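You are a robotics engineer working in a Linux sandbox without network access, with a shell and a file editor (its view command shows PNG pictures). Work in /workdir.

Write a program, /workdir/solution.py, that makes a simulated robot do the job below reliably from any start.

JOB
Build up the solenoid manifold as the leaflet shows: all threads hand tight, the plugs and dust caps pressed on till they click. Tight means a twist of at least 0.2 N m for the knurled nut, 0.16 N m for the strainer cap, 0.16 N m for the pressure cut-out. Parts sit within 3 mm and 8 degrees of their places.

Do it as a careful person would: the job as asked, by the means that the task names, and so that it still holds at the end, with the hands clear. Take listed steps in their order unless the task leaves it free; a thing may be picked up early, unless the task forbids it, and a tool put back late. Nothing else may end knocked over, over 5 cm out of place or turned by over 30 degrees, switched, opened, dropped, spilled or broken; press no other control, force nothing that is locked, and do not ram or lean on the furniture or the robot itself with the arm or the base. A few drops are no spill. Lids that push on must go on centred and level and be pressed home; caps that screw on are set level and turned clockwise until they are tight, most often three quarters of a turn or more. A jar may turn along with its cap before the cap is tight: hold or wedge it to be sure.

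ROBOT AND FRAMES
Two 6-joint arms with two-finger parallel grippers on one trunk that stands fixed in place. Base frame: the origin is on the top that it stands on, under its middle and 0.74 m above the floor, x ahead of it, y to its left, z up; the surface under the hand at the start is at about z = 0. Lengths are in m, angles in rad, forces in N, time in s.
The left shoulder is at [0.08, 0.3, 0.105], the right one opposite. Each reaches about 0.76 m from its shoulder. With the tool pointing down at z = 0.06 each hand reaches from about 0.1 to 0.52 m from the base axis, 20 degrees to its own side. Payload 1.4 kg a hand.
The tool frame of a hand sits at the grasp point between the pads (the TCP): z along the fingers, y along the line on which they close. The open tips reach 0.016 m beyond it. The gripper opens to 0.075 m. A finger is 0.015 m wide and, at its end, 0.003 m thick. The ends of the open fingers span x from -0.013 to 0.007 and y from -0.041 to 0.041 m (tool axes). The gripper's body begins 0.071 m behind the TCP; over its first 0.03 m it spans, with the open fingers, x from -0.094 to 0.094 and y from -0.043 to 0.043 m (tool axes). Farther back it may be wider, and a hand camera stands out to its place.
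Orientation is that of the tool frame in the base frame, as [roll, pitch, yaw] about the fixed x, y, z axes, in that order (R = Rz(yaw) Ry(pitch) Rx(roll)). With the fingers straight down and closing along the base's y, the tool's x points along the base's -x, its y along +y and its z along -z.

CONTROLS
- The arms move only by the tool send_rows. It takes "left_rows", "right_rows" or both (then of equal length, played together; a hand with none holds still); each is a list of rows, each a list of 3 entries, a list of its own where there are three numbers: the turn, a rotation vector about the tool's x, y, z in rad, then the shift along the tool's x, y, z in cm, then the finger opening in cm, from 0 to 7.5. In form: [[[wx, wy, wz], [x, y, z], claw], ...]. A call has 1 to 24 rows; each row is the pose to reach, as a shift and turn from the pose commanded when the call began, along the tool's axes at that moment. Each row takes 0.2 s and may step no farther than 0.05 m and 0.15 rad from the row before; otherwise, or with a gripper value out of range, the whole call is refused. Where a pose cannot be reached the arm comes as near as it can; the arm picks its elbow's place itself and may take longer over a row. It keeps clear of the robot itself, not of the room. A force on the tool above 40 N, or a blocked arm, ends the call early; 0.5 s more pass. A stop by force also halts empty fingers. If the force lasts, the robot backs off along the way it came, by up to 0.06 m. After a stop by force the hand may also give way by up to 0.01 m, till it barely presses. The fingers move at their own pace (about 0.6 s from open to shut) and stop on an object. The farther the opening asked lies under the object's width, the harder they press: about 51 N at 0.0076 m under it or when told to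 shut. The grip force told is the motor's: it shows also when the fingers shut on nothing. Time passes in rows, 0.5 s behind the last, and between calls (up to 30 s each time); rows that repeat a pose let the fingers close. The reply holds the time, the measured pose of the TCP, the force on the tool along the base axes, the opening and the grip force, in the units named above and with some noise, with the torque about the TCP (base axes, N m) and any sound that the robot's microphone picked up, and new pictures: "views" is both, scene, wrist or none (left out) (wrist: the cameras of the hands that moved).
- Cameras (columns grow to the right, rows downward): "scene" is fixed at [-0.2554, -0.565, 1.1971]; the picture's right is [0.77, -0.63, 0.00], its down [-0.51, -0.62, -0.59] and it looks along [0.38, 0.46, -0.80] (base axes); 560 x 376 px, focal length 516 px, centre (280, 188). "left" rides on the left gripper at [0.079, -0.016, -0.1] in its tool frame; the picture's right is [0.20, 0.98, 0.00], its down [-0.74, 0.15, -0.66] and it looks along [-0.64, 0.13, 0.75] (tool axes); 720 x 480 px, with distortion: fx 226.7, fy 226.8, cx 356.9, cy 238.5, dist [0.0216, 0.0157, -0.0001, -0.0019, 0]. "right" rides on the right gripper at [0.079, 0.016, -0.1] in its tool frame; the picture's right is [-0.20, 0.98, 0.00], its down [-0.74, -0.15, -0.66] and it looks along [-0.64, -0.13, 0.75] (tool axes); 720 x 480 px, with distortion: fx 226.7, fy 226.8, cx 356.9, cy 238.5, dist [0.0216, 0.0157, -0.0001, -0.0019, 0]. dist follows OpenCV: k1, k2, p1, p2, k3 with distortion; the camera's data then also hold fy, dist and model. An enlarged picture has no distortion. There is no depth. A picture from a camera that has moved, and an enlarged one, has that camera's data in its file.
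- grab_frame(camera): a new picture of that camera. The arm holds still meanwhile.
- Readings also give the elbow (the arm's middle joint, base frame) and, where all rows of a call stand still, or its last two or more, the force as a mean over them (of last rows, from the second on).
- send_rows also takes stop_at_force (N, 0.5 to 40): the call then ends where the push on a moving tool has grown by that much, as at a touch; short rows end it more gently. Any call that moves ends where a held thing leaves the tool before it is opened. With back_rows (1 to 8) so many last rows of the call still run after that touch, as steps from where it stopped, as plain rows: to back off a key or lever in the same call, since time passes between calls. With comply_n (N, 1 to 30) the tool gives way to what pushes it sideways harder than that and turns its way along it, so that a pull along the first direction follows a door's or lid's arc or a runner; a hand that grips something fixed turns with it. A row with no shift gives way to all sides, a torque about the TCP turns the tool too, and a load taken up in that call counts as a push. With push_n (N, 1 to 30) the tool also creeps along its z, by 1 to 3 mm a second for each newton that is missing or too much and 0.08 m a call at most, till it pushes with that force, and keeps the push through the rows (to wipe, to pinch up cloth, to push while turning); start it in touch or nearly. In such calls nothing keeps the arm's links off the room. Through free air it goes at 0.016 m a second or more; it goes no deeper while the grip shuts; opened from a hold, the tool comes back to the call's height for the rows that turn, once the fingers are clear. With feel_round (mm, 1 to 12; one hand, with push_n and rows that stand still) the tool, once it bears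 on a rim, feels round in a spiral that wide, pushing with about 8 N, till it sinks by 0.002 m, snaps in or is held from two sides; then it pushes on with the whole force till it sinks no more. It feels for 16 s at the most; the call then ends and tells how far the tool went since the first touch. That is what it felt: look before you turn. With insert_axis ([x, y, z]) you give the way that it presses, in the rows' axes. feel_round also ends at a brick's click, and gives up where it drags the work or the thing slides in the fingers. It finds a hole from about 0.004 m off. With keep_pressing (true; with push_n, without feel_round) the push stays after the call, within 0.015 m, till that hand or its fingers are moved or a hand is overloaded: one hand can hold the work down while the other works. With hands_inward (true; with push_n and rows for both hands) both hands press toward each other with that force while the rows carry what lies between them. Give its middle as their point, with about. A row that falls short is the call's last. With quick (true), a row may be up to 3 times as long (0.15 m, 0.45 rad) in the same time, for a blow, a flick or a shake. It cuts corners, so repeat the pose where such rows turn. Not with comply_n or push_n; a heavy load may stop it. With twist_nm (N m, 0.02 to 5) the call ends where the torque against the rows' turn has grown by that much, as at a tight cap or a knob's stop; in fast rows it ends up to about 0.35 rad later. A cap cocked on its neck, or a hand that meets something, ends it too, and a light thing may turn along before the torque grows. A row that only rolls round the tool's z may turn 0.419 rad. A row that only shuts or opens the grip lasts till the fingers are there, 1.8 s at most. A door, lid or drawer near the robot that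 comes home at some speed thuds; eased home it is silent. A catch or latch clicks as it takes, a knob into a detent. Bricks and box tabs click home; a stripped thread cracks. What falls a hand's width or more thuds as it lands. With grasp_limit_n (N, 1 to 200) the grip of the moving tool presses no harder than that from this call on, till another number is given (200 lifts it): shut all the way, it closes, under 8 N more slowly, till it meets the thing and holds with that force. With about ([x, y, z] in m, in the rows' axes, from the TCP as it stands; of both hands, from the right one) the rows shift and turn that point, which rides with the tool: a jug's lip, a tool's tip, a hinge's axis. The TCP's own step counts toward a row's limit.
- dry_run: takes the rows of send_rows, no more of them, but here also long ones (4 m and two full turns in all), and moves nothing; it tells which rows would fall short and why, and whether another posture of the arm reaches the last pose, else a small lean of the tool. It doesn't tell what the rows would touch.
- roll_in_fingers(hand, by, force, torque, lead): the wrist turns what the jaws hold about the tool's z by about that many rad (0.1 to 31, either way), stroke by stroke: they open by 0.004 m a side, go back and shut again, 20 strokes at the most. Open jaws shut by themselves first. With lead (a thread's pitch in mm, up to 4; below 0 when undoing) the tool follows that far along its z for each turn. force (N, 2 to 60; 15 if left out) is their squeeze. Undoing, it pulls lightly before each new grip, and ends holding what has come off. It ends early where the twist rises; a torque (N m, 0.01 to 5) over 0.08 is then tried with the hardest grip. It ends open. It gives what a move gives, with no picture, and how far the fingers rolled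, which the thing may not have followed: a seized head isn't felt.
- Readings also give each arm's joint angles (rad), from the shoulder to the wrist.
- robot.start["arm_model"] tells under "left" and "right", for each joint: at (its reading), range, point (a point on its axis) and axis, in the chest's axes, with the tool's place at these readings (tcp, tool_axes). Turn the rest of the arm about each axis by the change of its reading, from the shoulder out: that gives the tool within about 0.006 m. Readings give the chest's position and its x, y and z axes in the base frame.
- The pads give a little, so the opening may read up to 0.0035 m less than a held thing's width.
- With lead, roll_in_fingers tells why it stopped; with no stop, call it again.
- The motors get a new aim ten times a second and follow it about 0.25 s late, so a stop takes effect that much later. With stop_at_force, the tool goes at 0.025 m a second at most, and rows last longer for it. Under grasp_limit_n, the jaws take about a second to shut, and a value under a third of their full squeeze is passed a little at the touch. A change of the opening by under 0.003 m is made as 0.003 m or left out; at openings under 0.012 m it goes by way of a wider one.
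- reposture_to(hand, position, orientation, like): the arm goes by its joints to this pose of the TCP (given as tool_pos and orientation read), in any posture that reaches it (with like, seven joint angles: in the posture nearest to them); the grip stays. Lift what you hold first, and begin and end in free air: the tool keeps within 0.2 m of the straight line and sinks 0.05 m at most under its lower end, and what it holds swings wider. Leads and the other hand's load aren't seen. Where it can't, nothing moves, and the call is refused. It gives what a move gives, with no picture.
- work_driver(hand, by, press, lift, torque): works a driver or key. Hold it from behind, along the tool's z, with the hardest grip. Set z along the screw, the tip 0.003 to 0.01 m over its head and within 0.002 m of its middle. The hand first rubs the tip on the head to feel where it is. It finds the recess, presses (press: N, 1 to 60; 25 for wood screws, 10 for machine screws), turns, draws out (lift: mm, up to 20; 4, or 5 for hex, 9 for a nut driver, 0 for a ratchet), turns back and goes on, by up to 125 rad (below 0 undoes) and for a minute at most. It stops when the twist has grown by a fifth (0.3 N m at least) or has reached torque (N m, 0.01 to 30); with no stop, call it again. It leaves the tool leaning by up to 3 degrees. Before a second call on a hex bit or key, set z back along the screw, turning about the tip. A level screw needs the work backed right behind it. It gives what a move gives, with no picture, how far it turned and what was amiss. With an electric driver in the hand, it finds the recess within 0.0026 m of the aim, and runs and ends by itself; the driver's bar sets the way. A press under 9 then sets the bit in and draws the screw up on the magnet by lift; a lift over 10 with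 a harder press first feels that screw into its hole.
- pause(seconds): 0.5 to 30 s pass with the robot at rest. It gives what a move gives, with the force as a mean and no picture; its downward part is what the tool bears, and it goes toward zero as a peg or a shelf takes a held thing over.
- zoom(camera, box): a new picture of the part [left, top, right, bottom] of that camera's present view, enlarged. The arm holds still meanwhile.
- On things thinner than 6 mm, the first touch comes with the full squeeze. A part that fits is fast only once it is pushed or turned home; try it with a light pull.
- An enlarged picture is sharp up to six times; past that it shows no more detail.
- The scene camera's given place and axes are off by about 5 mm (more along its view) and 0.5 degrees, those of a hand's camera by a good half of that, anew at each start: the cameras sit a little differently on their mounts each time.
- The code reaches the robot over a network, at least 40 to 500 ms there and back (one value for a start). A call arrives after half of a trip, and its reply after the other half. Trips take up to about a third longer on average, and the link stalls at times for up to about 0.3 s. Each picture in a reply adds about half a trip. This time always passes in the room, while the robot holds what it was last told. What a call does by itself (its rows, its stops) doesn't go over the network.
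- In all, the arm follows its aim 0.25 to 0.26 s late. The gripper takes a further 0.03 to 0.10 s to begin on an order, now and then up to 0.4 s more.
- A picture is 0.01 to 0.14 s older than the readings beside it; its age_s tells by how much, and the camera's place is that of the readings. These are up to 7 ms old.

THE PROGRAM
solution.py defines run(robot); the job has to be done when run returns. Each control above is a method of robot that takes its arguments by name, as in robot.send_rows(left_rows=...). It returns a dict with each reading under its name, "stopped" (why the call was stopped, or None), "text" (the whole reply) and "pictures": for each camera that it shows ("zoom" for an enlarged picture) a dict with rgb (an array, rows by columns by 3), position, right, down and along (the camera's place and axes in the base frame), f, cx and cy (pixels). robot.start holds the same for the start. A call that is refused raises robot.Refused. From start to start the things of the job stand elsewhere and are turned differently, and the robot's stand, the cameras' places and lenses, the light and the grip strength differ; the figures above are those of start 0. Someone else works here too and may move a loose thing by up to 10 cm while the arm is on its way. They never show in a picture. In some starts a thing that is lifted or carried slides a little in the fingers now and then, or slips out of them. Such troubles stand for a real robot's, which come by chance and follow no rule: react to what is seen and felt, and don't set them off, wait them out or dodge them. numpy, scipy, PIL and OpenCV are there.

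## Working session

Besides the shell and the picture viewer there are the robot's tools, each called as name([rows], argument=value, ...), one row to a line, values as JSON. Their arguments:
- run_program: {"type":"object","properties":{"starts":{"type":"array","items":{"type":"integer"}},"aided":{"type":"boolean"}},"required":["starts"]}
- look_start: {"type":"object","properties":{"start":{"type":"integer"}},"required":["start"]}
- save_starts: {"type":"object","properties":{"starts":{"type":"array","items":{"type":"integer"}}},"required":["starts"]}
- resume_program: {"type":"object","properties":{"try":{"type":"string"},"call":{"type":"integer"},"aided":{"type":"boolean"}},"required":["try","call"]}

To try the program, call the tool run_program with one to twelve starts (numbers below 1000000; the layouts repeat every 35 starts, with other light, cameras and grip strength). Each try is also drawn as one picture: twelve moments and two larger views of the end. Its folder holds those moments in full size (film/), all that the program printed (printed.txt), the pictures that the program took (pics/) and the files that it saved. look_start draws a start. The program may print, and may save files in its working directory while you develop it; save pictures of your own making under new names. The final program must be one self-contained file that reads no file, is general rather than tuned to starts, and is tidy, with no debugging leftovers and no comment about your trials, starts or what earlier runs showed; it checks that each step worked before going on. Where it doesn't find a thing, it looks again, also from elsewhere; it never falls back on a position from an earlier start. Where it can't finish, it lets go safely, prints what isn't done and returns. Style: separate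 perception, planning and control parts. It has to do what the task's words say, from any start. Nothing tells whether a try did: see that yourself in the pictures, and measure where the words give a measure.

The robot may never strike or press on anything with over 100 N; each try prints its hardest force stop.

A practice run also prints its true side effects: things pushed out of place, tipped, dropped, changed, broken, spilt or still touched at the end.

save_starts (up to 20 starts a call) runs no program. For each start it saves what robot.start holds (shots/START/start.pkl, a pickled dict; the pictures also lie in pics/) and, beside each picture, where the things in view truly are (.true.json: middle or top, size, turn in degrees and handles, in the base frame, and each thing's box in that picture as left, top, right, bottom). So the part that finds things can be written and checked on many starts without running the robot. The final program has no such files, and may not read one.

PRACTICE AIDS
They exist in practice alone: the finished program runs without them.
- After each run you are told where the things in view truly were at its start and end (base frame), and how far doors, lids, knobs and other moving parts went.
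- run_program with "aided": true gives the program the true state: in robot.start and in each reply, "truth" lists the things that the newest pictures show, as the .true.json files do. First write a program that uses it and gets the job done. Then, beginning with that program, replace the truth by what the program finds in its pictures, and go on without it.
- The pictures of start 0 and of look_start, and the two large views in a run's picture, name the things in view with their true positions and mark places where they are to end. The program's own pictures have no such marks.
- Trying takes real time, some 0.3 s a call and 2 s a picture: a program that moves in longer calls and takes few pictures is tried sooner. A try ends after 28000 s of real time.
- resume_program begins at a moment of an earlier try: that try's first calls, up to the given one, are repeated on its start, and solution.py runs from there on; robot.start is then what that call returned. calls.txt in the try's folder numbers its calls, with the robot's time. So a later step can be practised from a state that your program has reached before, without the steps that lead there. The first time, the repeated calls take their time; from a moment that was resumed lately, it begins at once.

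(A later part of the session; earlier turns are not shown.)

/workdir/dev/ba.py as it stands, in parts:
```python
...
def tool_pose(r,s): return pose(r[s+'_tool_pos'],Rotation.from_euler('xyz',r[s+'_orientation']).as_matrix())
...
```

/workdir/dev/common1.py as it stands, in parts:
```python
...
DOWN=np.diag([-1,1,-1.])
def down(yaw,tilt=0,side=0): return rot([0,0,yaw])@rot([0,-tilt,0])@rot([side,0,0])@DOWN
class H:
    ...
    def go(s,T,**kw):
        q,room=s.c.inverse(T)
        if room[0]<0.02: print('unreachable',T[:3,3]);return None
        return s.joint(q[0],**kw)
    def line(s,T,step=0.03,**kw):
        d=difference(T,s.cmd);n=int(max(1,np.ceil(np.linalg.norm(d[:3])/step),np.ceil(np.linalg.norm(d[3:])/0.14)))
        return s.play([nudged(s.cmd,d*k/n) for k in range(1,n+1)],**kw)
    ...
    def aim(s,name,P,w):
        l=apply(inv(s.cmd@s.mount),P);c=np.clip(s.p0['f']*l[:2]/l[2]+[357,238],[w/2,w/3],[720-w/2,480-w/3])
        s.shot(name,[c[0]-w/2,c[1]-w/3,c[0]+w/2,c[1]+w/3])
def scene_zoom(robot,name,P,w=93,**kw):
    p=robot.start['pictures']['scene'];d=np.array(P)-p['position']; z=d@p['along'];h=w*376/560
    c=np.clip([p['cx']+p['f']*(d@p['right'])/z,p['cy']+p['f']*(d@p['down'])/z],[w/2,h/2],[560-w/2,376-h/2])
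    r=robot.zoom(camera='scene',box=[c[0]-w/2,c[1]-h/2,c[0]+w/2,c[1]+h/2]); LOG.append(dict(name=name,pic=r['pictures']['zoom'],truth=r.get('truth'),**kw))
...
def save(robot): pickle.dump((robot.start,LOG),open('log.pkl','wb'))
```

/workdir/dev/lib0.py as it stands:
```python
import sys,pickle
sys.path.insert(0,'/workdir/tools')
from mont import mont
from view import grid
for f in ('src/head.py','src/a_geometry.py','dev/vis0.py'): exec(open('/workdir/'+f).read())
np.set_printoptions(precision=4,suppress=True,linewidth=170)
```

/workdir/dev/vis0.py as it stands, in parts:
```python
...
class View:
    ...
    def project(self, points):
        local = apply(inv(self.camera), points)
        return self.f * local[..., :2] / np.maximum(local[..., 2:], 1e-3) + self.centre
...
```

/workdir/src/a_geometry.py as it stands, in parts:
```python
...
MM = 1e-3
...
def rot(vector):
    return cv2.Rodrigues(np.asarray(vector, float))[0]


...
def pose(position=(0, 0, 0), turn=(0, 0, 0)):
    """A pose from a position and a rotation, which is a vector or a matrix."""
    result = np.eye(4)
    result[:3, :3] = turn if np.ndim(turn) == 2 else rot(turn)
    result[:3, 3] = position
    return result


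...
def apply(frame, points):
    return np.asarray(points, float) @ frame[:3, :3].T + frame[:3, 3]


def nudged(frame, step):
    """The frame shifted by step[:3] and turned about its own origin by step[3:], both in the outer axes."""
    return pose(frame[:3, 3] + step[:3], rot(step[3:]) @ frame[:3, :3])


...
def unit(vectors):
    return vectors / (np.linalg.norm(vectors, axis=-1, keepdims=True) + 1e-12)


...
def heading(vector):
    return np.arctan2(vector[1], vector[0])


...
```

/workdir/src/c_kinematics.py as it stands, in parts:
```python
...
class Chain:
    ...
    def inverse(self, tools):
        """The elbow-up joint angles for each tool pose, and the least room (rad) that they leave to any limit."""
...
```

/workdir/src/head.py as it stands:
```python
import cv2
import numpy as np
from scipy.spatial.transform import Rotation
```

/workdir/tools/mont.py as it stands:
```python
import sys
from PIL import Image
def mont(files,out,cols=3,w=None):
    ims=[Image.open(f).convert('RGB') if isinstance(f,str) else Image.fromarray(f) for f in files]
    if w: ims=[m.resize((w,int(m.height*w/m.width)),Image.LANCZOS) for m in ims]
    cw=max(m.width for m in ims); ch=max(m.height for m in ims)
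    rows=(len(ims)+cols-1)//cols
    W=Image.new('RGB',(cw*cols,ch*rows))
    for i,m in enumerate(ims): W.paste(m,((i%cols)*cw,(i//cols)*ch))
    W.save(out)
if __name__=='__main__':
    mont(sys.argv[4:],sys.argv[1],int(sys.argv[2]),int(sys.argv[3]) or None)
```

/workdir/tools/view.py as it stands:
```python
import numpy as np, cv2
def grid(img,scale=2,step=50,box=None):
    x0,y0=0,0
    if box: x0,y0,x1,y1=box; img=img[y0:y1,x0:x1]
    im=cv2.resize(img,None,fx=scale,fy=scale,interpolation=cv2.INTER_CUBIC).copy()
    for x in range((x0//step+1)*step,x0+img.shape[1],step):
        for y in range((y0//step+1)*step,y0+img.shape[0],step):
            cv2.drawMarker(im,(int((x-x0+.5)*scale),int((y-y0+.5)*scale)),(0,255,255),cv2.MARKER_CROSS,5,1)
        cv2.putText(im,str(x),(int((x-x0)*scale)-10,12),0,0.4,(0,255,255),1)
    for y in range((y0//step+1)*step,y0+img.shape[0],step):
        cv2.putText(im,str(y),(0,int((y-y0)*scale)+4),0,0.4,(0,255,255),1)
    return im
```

run_program(starts=[0,2,7,9], aided=true)

```text
start 0: the program ran to its end; ended at 92 s after 62 calls; force stops 0; side effects: none; picture: runs/008_start0/film.png
truly, at the start (base frame, m): seal ring middle [0.221, 0.168, 0.004], turned 94.0 degrees; valve coil middle [0.174, 0.244, 0.02], turned -83.0 degrees; seal ring middle [0.328, 0.429, 0.004], turned 26.0 degrees; valve coil middle [0.252, 0.263, 0.02], turned 174.0 degrees; seal ring middle [0.377, 0.496, 0.004], turned 117.0 degrees; valve coil middle [0.451, 0.272, 0.02], turned -176.0 degrees; mesh strainer middle [0.502, 0.408, 0.024], turned 157.0 degrees; knurled nut middle [0.087, 0.135, 0.008], turned 127.0 degrees; coil plug middle [0.244, 0.093, 0.013], turned -1.0 degrees; knurled nut middle [0.145, 0.039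, 0.008], turned -115.0 degrees; coil plug middle [0.357, 0.045, 0.021], turned 24.0 degrees; knurled nut middle [0.457, 0.031, 0.008], turned 108.0 degrees; coil plug middle [0.181, -0.092, 0.013], turned 8.0 degrees; strainer cap middle [0.275, 0.642, 0.014], turned -152.0 degrees; pressure cut-out middle [0.227, -0.3, 0.013], turned -18.0 degrees; dust cap middle [0.458, 0.095, 0.008], turned -158.0 degrees
truly, at the end (base frame, m): seal ring middle [0.221, 0.168, 0.004], turned 94.0 degrees; valve coil middle [0.174, 0.244, 0.02], turned -83.0 degrees; seal ring middle [0.328, 0.429, 0.004], turned 26.0 degrees; valve coil middle [0.252, 0.263, 0.02], turned 174.0 degrees; seal ring middle [0.377, 0.496, 0.004], turned 117.0 degrees; valve coil middle [0.451, 0.272, 0.02], turned -176.0 degrees; mesh strainer middle [0.502, 0.408, 0.024], turned 157.0 degrees; knurled nut middle [0.087, 0.135, 0.008], turned 127.0 degrees; coil plug middle [0.244, 0.093, 0.013], turned -1.0 degrees; knurled nut middle [0.145, 0.039, 0.008], turned -115.0 degrees; coil plug middle [0.357, 0.045, 0.021], turned 24.0 degrees; knurled nut middle [0.457, 0.031, 0.008], turned 108.0 degrees; coil plug middle [0.181, -0.092, 0.013], turned 8.0 degrees; strainer cap middle [0.275, 0.642, 0.014], turned -152.0 degrees; pressure cut-out middle [0.227, -0.3, 0.013], turned -18.0 degrees; dust cap middle [0.458, 0.095, 0.008], turned -158.0 degrees

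start 2: the program ran to its end; ended at 53 s after 48 calls; force stops 0; side effects: none; picture: runs/008_start2/film.png
truly, at the start (base frame, m): seal ring middle [0.233, 0.61, 0.004], turned -48.0 degrees; valve coil middle [0.295, 0.448, 0.02], turned 114.0 degrees; seal ring middle [0.558, 0.517, 0.004], turned 151.0 degrees; valve coil middle [0.15, 0.525, 0.02], turned 3.0 degrees; seal ring middle [0.328, 0.585, 0.004], turned -102.0 degrees; valve coil middle [0.2, 0.368, 0.02], turned -135.0 degrees; mesh strainer middle [0.611, 0.567, 0.024], turned 114.0 degrees; knurled nut middle [0.14, -0.125, 0.008], turned -72.0 degrees; coil plug middle [0.269, 0.009, 0.013], turned -157.0 degrees; knurled nut middle [0.227, 0.178, 0.008], turned 137.0 degrees; coil plug middle [0.245, -0.174, 0.013], turned 155.0 degrees; knurled nut middle [0.407, -0.074, 0.008], turned 119.0 degrees; coil plug middle [0.405, -0.248, 0.013], turned -47.0 degrees; strainer cap middle [0.293, 0.314, 0.014], turned 75.0 degrees; pressure cut-out middle [0.231, 0.248, 0.013], turned -81.0 degrees; dust cap middle [0.59, -0.128, 0.008], turned -147.0 degrees
truly, at the end (base frame, m): valve coil middle [0.295, 0.448, 0.02], turned 114.0 degrees; seal ring middle [0.558, 0.517, 0.004], turned 151.0 degrees; valve coil middle [0.15, 0.525, 0.02], turned 3.0 degrees; seal ring middle [0.328, 0.585, 0.004], turned -102.0 degrees; valve coil middle [0.2, 0.368, 0.02], turned -135.0 degrees; mesh strainer middle [0.611, 0.567, 0.024], turned 114.0 degrees; knurled nut middle [0.14, -0.125, 0.008], turned -72.0 degrees; coil plug middle [0.269, 0.009, 0.013], turned -157.0 degrees; knurled nut middle [0.227, 0.178, 0.008], turned 137.0 degrees; coil plug middle [0.245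, -0.174, 0.013], turned 155.0 degrees; knurled nut middle [0.407, -0.074, 0.008], turned 119.0 degrees; coil plug middle [0.405, -0.248, 0.013], turned -47.0 degrees; strainer cap middle [0.293, 0.314, 0.014], turned 75.0 degrees; pressure cut-out middle [0.231, 0.248, 0.013], turned -81.0 degrees; dust cap middle [0.59, -0.128, 0.008], turned -147.0 degrees; dust cap middle [0.157, -0.024, 0.008], turned -82.0 degrees

start 7: the program ran to its end; ended at 90 s after 55 calls; force stops 0; side effects: none; picture: runs/008_start7/film.png
truly, at the start (base frame, m): seal ring middle [0.104, 0.0, 0.004], turned -85.0 degrees; valve coil middle [0.063, -0.133, 0.02], turned -33.0 degrees; valve coil middle [0.224, 0.316, 0.02], turned -169.0 degrees; seal ring middle [0.161, -0.012, 0.004], turned -9.0 degrees; valve coil middle [0.234, 0.215, 0.02], turned 106.0 degrees; mesh strainer middle [0.229, 0.11, 0.024], turned 137.0 degrees; knurled nut middle [0.291, -0.522, 0.008], turned 103.0 degrees; coil plug middle [0.231, -0.338, 0.013], turned -107.0 degrees; knurled nut middle [0.511, -0.527, 0.008], turned 128.0 degrees; coil plug middle [0.285, -0.445, 0.013], turned -20.0 degrees; knurled nut middle [0.146, -0.286, 0.008], turned -26.0 degrees; coil plug middle [0.454, -0.26, 0.013], turned -128.0 degrees; strainer cap middle [0.11, 0.197, 0.014], turned -178.0 degrees; pressure cut-out middle [0.429, -0.43, 0.013], turned 11.0 degrees; dust cap middle [0.236, -0.228, 0.008], turned 7.0 degrees; dust cap middle [0.228, -0.548, 0.008], turned -12.0 degrees
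truly, at the end (base frame, m): valve coil middle [0.063, -0.133, 0.02], turned -33.0 degrees; valve coil middle [0.224, 0.316, 0.02], turned -169.0 degrees; valve coil middle [0.234, 0.215, 0.02], turned 106.0 degrees; mesh strainer middle [0.229, 0.11, 0.024], turned 137.0 degrees; knurled nut middle [0.291, -0.522, 0.008], turned 103.0 degrees; coil plug middle [0.231, -0.338, 0.013], turned -107.0 degrees; knurled nut middle [0.511, -0.527, 0.008], turned 128.0 degrees; coil plug middle [0.285, -0.445, 0.013], turned -20.0 degrees; knurled nut middle [0.146, -0.286, 0.008], turned -26.0 degrees; coil plug middle [0.454, -0.26, 0.013], turned -128.0 degrees; strainer cap middle [0.11, 0.197, 0.014], turned -178.0 degrees; pressure cut-out middle [0.429, -0.43, 0.013], turned 11.0 degrees; dust cap middle [0.236, -0.228, 0.008], turned 7.0 degrees; dust cap middle [0.228, -0.548, 0.008], turned -12.0 degrees; plug holder middle [0.348, -0.457, 0.011], turned -82.0 degrees

start 9: the program ran to its end; ended at 101 s after 71 calls; force stops 0; side effects: none; picture: runs/008_start9/film.png
truly, at the start (base frame, m): seal ring middle [0.24, -0.157, 0.004], turned 64.0 degrees; valve coil middle [0.089, 0.049, 0.02], turned 34.0 degrees; seal ring middle [0.248, 0.354, 0.004], turned 99.0 degrees; valve coil middle [0.295, 0.251, 0.02], turned 180.0 degrees; seal ring middle [0.329, 0.174, 0.004], turned 176.0 degrees; valve coil middle [0.181, 0.383, 0.02], turned 16.0 degrees; mesh strainer middle [0.473, -0.045, 0.024], turned 168.0 degrees; knurled nut middle [0.631, -0.333, 0.008], turned -147.0 degrees; coil plug middle [0.521, -0.278, 0.013], turned 96.0 degrees; knurled nut middle [0.333, -0.415, 0.008], turned -174.0 degrees; coil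 plug middle [0.368, -0.238, 0.021], turned -78.0 degrees; knurled nut middle [0.379, -0.515, 0.008], turned -160.0 degrees; coil plug middle [0.25, -0.04, 0.013], turned 86.0 degrees; strainer cap middle [0.066, 0.131, 0.014], turned 83.0 degrees; pressure cut-out middle [0.263, -0.311, 0.013], turned 68.0 degrees; dust cap middle [0.221, -0.019, 0.008], turned 27.0 degrees
truly, at the end (base frame, m): seal ring middle [0.24, -0.157, 0.004], turned 64.0 degrees; valve coil middle [0.089, 0.049, 0.02], turned 34.0 degrees; seal ring middle [0.248, 0.354, 0.004], turned 99.0 degrees; valve coil middle [0.295, 0.251, 0.02], turned 180.0 degrees; seal ring middle [0.329, 0.174, 0.004], turned 176.0 degrees; valve coil middle [0.181, 0.383, 0.02], turned 16.0 degrees; mesh strainer middle [0.473, -0.045, 0.024], turned 168.0 degrees; knurled nut middle [0.631, -0.333, 0.008], turned -147.0 degrees; coil plug middle [0.521, -0.278, 0.013], turned 96.0 degrees; knurled nut middle [0.333, -0.415, 0.008], turned -174.0 degrees; coil plug middle [0.368, -0.238, 0.021], turned -78.0 degrees; knurled nut middle [0.379, -0.515, 0.008], turned -160.0 degrees; coil plug middle [0.25, -0.04, 0.013], turned 86.0 degrees; strainer cap middle [0.066, 0.131, 0.014], turned 83.0 degrees; pressure cut-out middle [0.263, -0.311, 0.013], turned 68.0 degrees; dust cap middle [0.221, -0.019, 0.008], turned 27.0 degrees
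```

```bash
cd /workdir; ls -ld --time-style=full-iso runs/*/log.pkl; df -h /workdir | tail -1
```

```text
-rw-r--r-- 1 agent agent 39496086 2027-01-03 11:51:23.009117884 +0000 runs/006_start0/log.pkl
-rw-r--r-- 1 agent agent 49111127 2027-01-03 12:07:55.765159757 +0000 runs/007_start0/log.pkl
-rw-r--r-- 1 agent agent 30908383 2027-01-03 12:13:36.625174133 +0000 runs/008_start0/log.pkl
-rw-r--r-- 1 agent agent 24619553 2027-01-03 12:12:46.817172033 +0000 runs/008_start2/log.pkl
-rw-r--r-- 1 agent agent 26715887 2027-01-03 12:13:35.129174070 +0000 runs/008_start7/log.pkl
-rw-r--r-- 1 agent agent 35100997 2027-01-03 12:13:52.301174795 +0000 runs/008_start9/log.pkl
/dev/vda        252G  1.8G   80G   3% /
```

```bash
cd /workdir; cp solution.py dev/collect_survey.py; cat src/head.py src/a_geometry.py src/c_kinematics.py dev/common1.py > solution.py; cat >> solution.py <<'EOF'
def run(robot):
    L=H(robot,'left');R=H(robot,'right')
    def orbit(h,name,P,yaws,z=0.075,w=150,back=0.0):
        P=np.array(P);b=heading(P[:2]-h.c.base)
        for k,y in enumerate(yaws):
            Q=P[:2]-back*np.array([np.cos(b+y),np.sin(b+y)])
            T=pose(np.r_[Q,z],down(b+y));U=pose(np.r_[Q,0.15],rot(0.3*np.array([np.sin(b),-np.cos(b),0]))@down(b+y))
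            if h.c.inverse(T)[1][0]<0.02 or h.c.inverse(U)[1][0]<0.02: print('skip',name,k);continue
            h.go(U,hold=0);h.line(T);h.aim('%s_%d'%(name,k),P,w);h.line(U,hold=0)
    L.go(pose([0.33,0.3,0.15],DOWN))
    orbit(L,'ring',(0.377,0.496,0.004),(-1.5,0,1.5),0.05,120,0.01)
    orbit(L,'scap',(0.275,0.642,0.014),(-1.4,0,1.4),0.06,150,0.02)
    orbit(L,'strainer',(0.502,0.408,0.024),(0,0.7,1.4),0.08,200,back=0.04)
    orbit(L,'dcap',(0.458,0.095,0.008),(-1.3,1.4),0.07,130,back=0.01)
    orbit(L,'nut',(0.145,0.039,0.008),(-1.0,0,1.0),0.05,130)
    L.go(pose([0.3,0.35,0.15],DOWN))
    R.go(pose([0.33,-0.3,0.15],DOWN))
    orbit(R,'holder',(0.27,-0.17,0.01),(-1.5,-.5,0.5,1.5),0.12,400)
    orbit(R,'pocket',(0.28,-0.11,0.02),(-1.5,0,1.5),0.06,160)
    R.go(pose([0.35,-0.35,0.15],DOWN));R.go(pose([0.2,-0.55,0.15],down(-1)))
    k=0
    for yaw,tilt,roll,g in [(-0.7,0,0,7.5),(-2.0,0,0,7.5),(0.3,0,0,7.5),(-0.7,1.0,0,7.5),(-0.7,1.0,1.5,7.5),(-0.7,1.0,-1.5,7.5),(-0.7,1.0,-1.5,0),(-0.7,1.0,0,2)]:
        L.g=g;L.go(pose([0.27,0.08,0.155+0.1*tilt],down(yaw,tilt)@rot([0,0,roll])),hold=3)
        scene_zoom(robot,'grip_%d'%k,apply(L.cmd,[-0.01,0,-0.08]),140,read={a:b for a,b in L.last.items() if a!='pictures'});k+=1
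    # the left gripper seen by the right camera
    R.go(pose([0.3,-0.3,0.2],down(0.5,0.6)))
    R.go(pose([0.22,-0.10,0.22],down(1.2,0.75)))
    for k,(roll,g) in enumerate([(0,7.5),(1.5,7.5),(-1.5,7.5),(-1.5,2),(0.8,2)]):
        L.g=g;L.go(pose([0.3,0.09,0.19],down(-0.7,0.45)@rot([0,0,roll])),hold=3)
        R.last=L.last;R.aim('gv_%d'%k,apply(L.cmd,[-0.01,0,-0.04]),300)
    save(robot)
EOF
```

```text
(no output)
```

run_program(starts=[0], aided=true)

```text
start 0: the program ran to its end; ended at 203 s after 121 calls; force stops 0; side effects: none; picture: runs/009_start0/film.png
truly, at the start (base frame, m): seal ring middle [0.221, 0.168, 0.004], turned 94.0 degrees; valve coil middle [0.174, 0.244, 0.02], turned -83.0 degrees; seal ring middle [0.328, 0.429, 0.004], turned 26.0 degrees; valve coil middle [0.252, 0.263, 0.02], turned 174.0 degrees; seal ring middle [0.377, 0.496, 0.004], turned 117.0 degrees; valve coil middle [0.451, 0.272, 0.02], turned -176.0 degrees; mesh strainer middle [0.502, 0.408, 0.024], turned 157.0 degrees; knurled nut middle [0.087, 0.135, 0.008], turned 127.0 degrees; coil plug middle [0.244, 0.093, 0.013], turned -1.0 degrees; knurled nut middle [0.145, 0.039, 0.008], turned -115.0 degrees; coil plug middle [0.357, 0.045, 0.021], turned 24.0 degrees; knurled nut middle [0.457, 0.031, 0.008], turned 108.0 degrees; coil plug middle [0.181, -0.092, 0.013], turned 8.0 degrees; strainer cap middle [0.275, 0.642, 0.014], turned -152.0 degrees; pressure cut-out middle [0.227, -0.3, 0.013], turned -18.0 degrees; dust cap middle [0.458, 0.095, 0.008], turned -158.0 degrees
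truly, at the end (base frame, m): seal ring middle [0.221, 0.168, 0.004], turned 94.0 degrees; valve coil middle [0.174, 0.244, 0.02], turned -83.0 degrees; seal ring middle [0.328, 0.429, 0.004], turned 26.0 degrees; valve coil middle [0.252, 0.263, 0.02], turned 174.0 degrees; seal ring middle [0.377, 0.496, 0.004], turned 117.0 degrees; valve coil middle [0.451, 0.272, 0.02], turned -176.0 degrees; mesh strainer middle [0.502, 0.408, 0.024], turned 157.0 degrees; knurled nut middle [0.087, 0.135, 0.008], turned 127.0 degrees; coil plug middle [0.244, 0.093, 0.013], turned -1.0 degrees; knurled nut middle [0.145, 0.039, 0.008], turned -115.0 degrees; coil plug middle [0.357, 0.045, 0.021], turned 24.0 degrees; knurled nut middle [0.457, 0.031, 0.008], turned 108.0 degrees; coil plug middle [0.181, -0.092, 0.013], turned 8.0 degrees; strainer cap middle [0.275, 0.642, 0.014], turned -152.0 degrees; pressure cut-out middle [0.227, -0.3, 0.013], turned -18.0 degrees; dust cap middle [0.458, 0.095, 0.008], turned -158.0 degrees
```

```bash
cd /workdir/runs/009_start0; python3 - <<'EOF'
import pickle,sys
sys.path.insert(0,'/workdir/tools')
from mont import mont
st,L=pickle.load(open('log.pkl','rb'))
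d={l['name']:l for l in L}
print(list(d))
mont([d[k]['pic']['rgb'] for k in ('ring_1','scap_1','strainer_1','dcap_0','nut_1','pocket_1') if k in d],'/tmp/a.png',3,500)
mont([d[k]['pic']['rgb'] for k in ('grip_1','grip_3','grip_4','gv_0','gv_1','gv_2') if k in d],'/tmp/b.png',3,600)
EOF
```

```text
['ring_0', 'ring_1', 'ring_2', 'scap_0', 'scap_1', 'scap_2', 'strainer_0', 'strainer_1', 'strainer_2', 'dcap_0', 'dcap_1', 'nut_0', 'nut_1', 'nut_2', 'holder_0', 'holder_1', 'holder_2', 'holder_3', 'pocket_0', 'pocket_1', 'pocket_2', 'grip_0', 'grip_1', 'grip_2', 'grip_3', 'grip_4', 'grip_5', 'grip_6', 'grip_7', 'gv_0', 'gv_1', 'gv_2', 'gv_3', 'gv_4']
```

View /tmp/a.png

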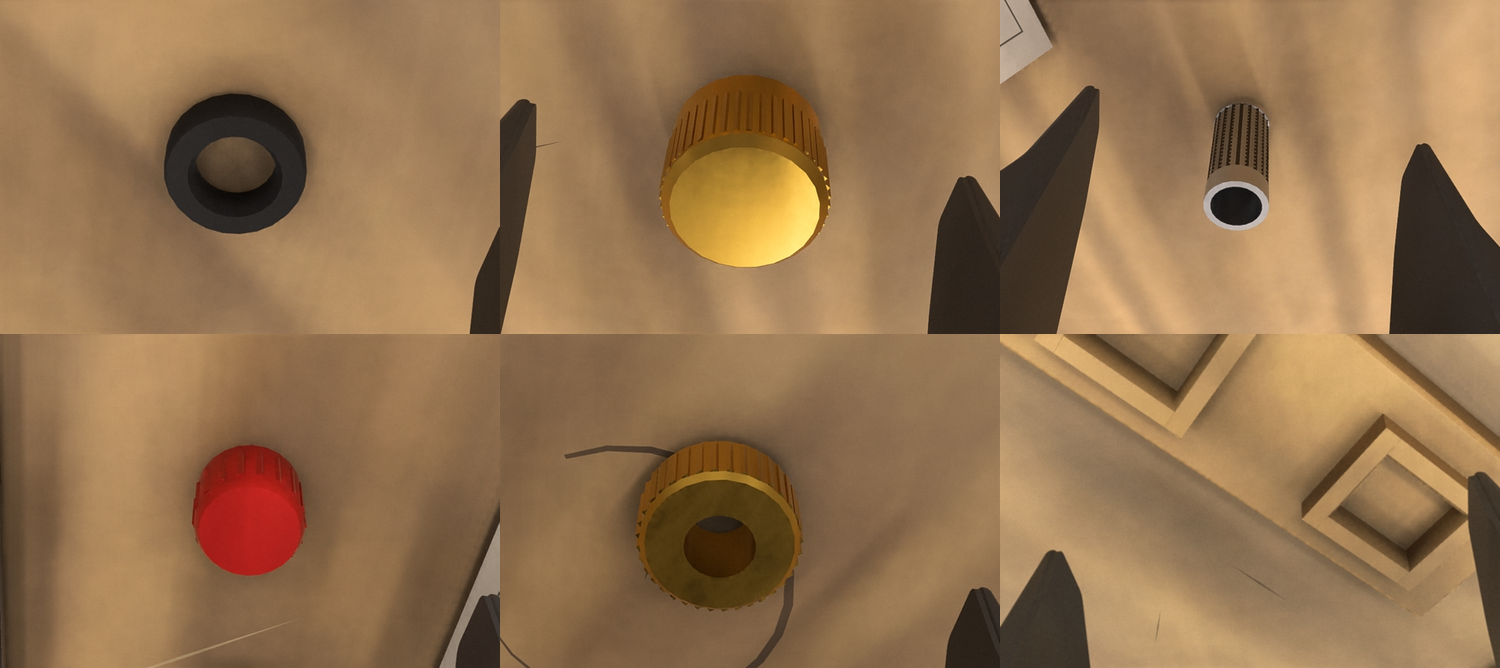

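View /tmp/b.png

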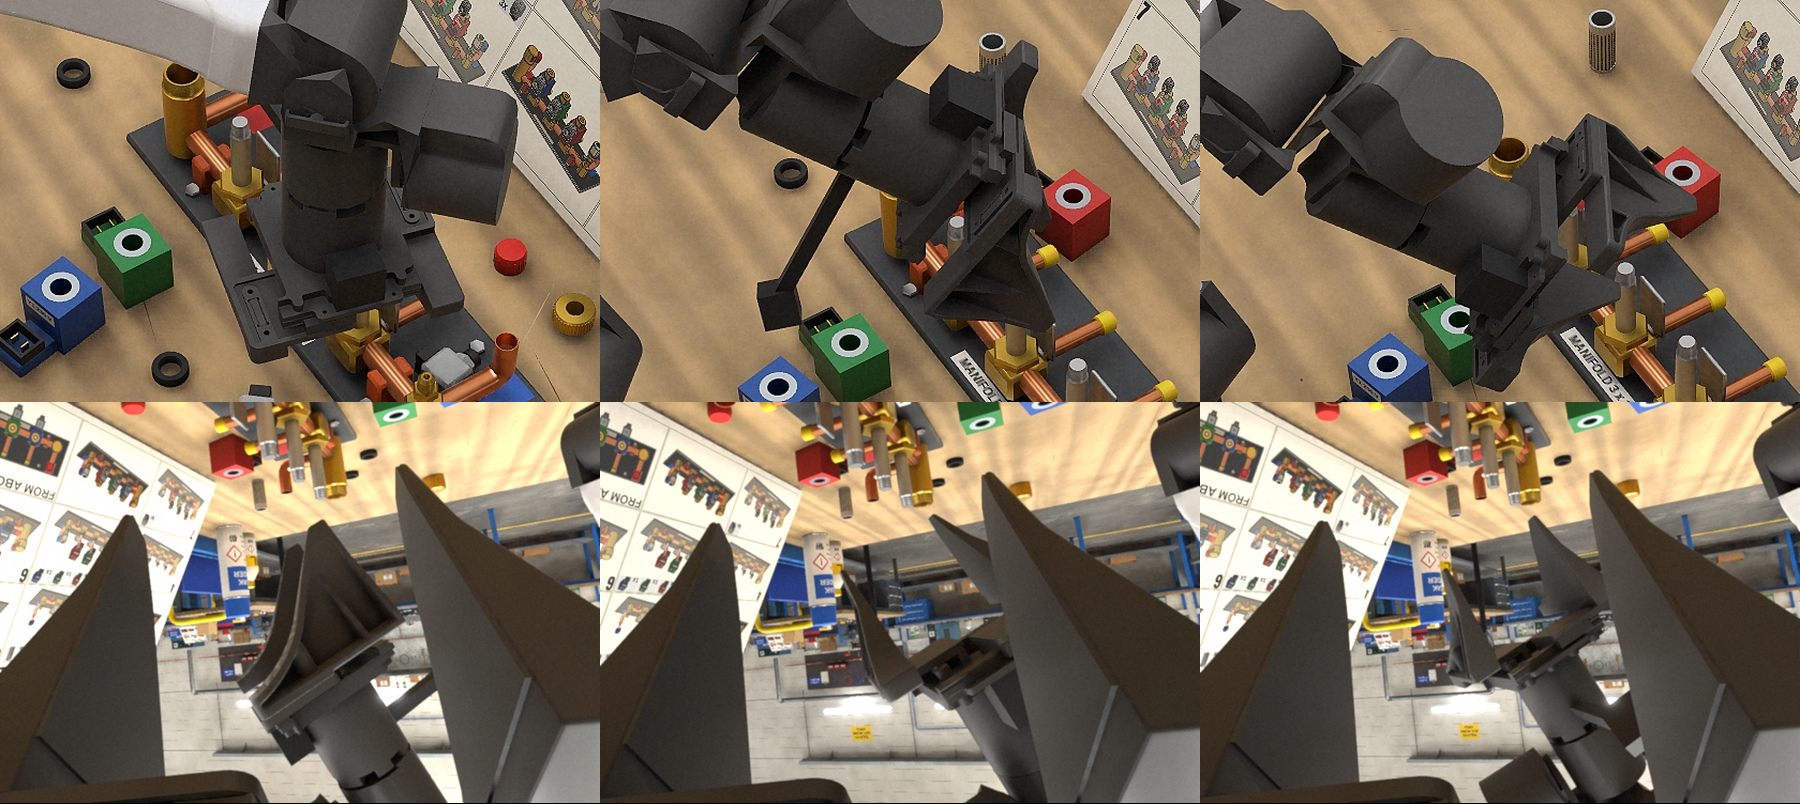

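```bash
cd /workdir; cat src/head.py src/a_geometry.py src/c_kinematics.py dev/common1.py > solution.py; cat >> solution.py <<'EOF'
def run(robot):
    L=H(robot,'left');R=H(robot,'right')
    R.go(pose([0.35,-0.35,0.15],DOWN));R.go(pose([0.1,-0.58,0.15],down(-1.4)))
    L.go(pose([0.33,0.3,0.15],DOWN));L.go(pose([0.3,0.05,0.27],down(-0.8,1.0)))
    P=np.array([0.30,-0.16,0.17]);v=unit(P-robot.start['pictures']['scene']['position']);z=unit(np.cross(v,Z))
    for k,(ax,g) in enumerate([('y',7.5),('x',7.5),('x',2.5),('x',0),('-y',2.5)]):
        if ax=='x': M=np.c_[v,np.cross(z,v),z]
        else: y=v*(1 if ax=='y' else -1);M=np.c_[np.cross(y,z),y,z]
        if L.c.inverse(pose(P,M))[1][0]<0.02: print('skip',ax);continue
        L.g=g;L.go(pose(P,M),hold=3)
        rd={a:b for a,b in L.last.items() if a!='pictures'}
        scene_zoom(robot,'far_%d'%k,apply(L.cmd,[-0.01,0,-0.09]),190,read=rd)
        scene_zoom(robot,'near_%d'%k,apply(L.cmd,[-0.01,0,-0.02]),93,read=rd)
    save(robot)
EOF
```

```text
(no output)
```

run_program(starts=[0])

```text
start 0: the program ran to its end; ended at 21 s after 16 calls; force stops 0; side effects: none; picture: runs/010_start0/film.png
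truly, at the start (base frame, m): seal ring middle [0.221, 0.168, 0.004], turned 94.0 degrees; valve coil middle [0.174, 0.244, 0.02], turned -83.0 degrees; seal ring middle [0.328, 0.429, 0.004], turned 26.0 degrees; valve coil middle [0.252, 0.263, 0.02], turned 174.0 degrees; seal ring middle [0.377, 0.496, 0.004], turned 117.0 degrees; valve coil middle [0.451, 0.272, 0.02], turned -176.0 degrees; mesh strainer middle [0.502, 0.408, 0.024], turned 157.0 degrees; knurled nut middle [0.087, 0.135, 0.008], turned 127.0 degrees; coil plug middle [0.244, 0.093, 0.013], turned -1.0 degrees; knurled nut middle [0.145, 0.039, 0.008], turned -115.0 degrees; coil plug middle [0.357, 0.045, 0.021], turned 24.0 degrees; knurled nut middle [0.457, 0.031, 0.008], turned 108.0 degrees; coil plug middle [0.181, -0.092, 0.013], turned 8.0 degrees; strainer cap middle [0.275, 0.642, 0.014], turned -152.0 degrees; pressure cut-out middle [0.227, -0.3, 0.013], turned -18.0 degrees; dust cap middle [0.458, 0.095, 0.008], turned -158.0 degrees
truly, at the end (base frame, m): valve coil middle [0.174, 0.244, 0.02], turned -83.0 degrees; seal ring middle [0.328, 0.429, 0.004], turned 26.0 degrees; seal ring middle [0.377, 0.496, 0.004], turned 117.0 degrees; valve coil middle [0.451, 0.272, 0.02], turned -176.0 degrees; mesh strainer middle [0.502, 0.408, 0.024], turned 157.0 degrees; knurled nut middle [0.087, 0.135, 0.008], turned 127.0 degrees; knurled nut middle [0.145, 0.039, 0.008], turned -115.0 degrees; coil plug middle [0.357, 0.045, 0.021], turned 24.0 degrees; knurled nut middle [0.457, 0.031, 0.008], turned 108.0 degrees; coil plug middle [0.181, -0.092, 0.013], turned 8.0 degrees; strainer cap middle [0.275, 0.642, 0.014], turned -152.0 degrees; dust cap middle [0.458, 0.095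, 0.008], turned -158.0 degrees; dust cap middle [-0.011, -0.108, 0.008], turned 52.0 degrees; plug holder middle [0.269, -0.148, 0.011], turned -96.0 degrees; leaflet middle [0.614, 0.136, 0.133], turned -98.0 degrees
skip -y
```

```bash
cd /workdir/runs/010_start0; cat > /tmp/t.py <<'EOF'
exec(open('/workdir/dev/lib0.py').read());exec(open('/workdir/dev/ba.py').read())
st,L=pickle.load(open('log.pkl','rb'))
d={l['name']:l for l in L};print(list(d))
def ortho(name,ax,rz,ru,s,off=0,step=10):
    l=d[name];v=View(l['pic']);v.camera=nudged(v.camera,np.array([0.0035,0.0004,-0.006,0.0022,0.0029,0.0093]));T=tool_pose(l['read'],'left')
    zz,uu=np.meshgrid(np.arange(rz[0],rz[1],1/s),np.arange(ru[0],ru[1],1/s))
    P=np.zeros(zz.shape+(3,));P[...,2]=zz;P[...,ax]=uu;P[...,1-ax]=off
    uv=v.project(apply(T,P*MM)).astype(np.float32)
    im=cv2.remap((255*(v.rgb/255.)**0.6).astype(np.uint8),uv[...,0],uv[...,1],cv2.INTER_CUBIC)
    for z in range(rz[0],rz[1],step):
        cv2.putText(im,str(z),(int((z-rz[0])*s)-8,10),0,0.35,(0,255,255),1)
        for u in range(ru[0],ru[1],step): cv2.drawMarker(im,(int((z-rz[0])*s),int((u-ru[0])*s)),(255,0,0) if u==0 or z==0 else (0,255,255),cv2.MARKER_CROSS,4,1)
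    for u in range(ru[0],ru[1],step): cv2.putText(im,str(u),(0,int((u-ru[0])*s)+4),0,0.35,(0,255,255),1)
    return im
ys=[k for k in (0,4) if 'near_%d'%k in d]
k=ys[0]
mont([ortho('near_%d'%k,0,(-100,30),(-100,30),4.6,-37 if k==0 else 12),ortho('near_1',1,(-100,30),(-90,90),3.4),ortho('near_2',1,(-100,30),(-60,60),4.6),ortho('far_%d'%k,0,(-260,40),(-140,120),2,0,20),ortho('far_1',1,(-260,40),(-120,120),2,0,20),ortho('far_3',1,(-260,40),(-120,120),2,0,20)],'/tmp/a.png',3)
EOF
python3 /tmp/t.py
```

```text
['far_0', 'near_0', 'far_1', 'near_1', 'far_2', 'near_2', 'far_3', 'near_3']
```

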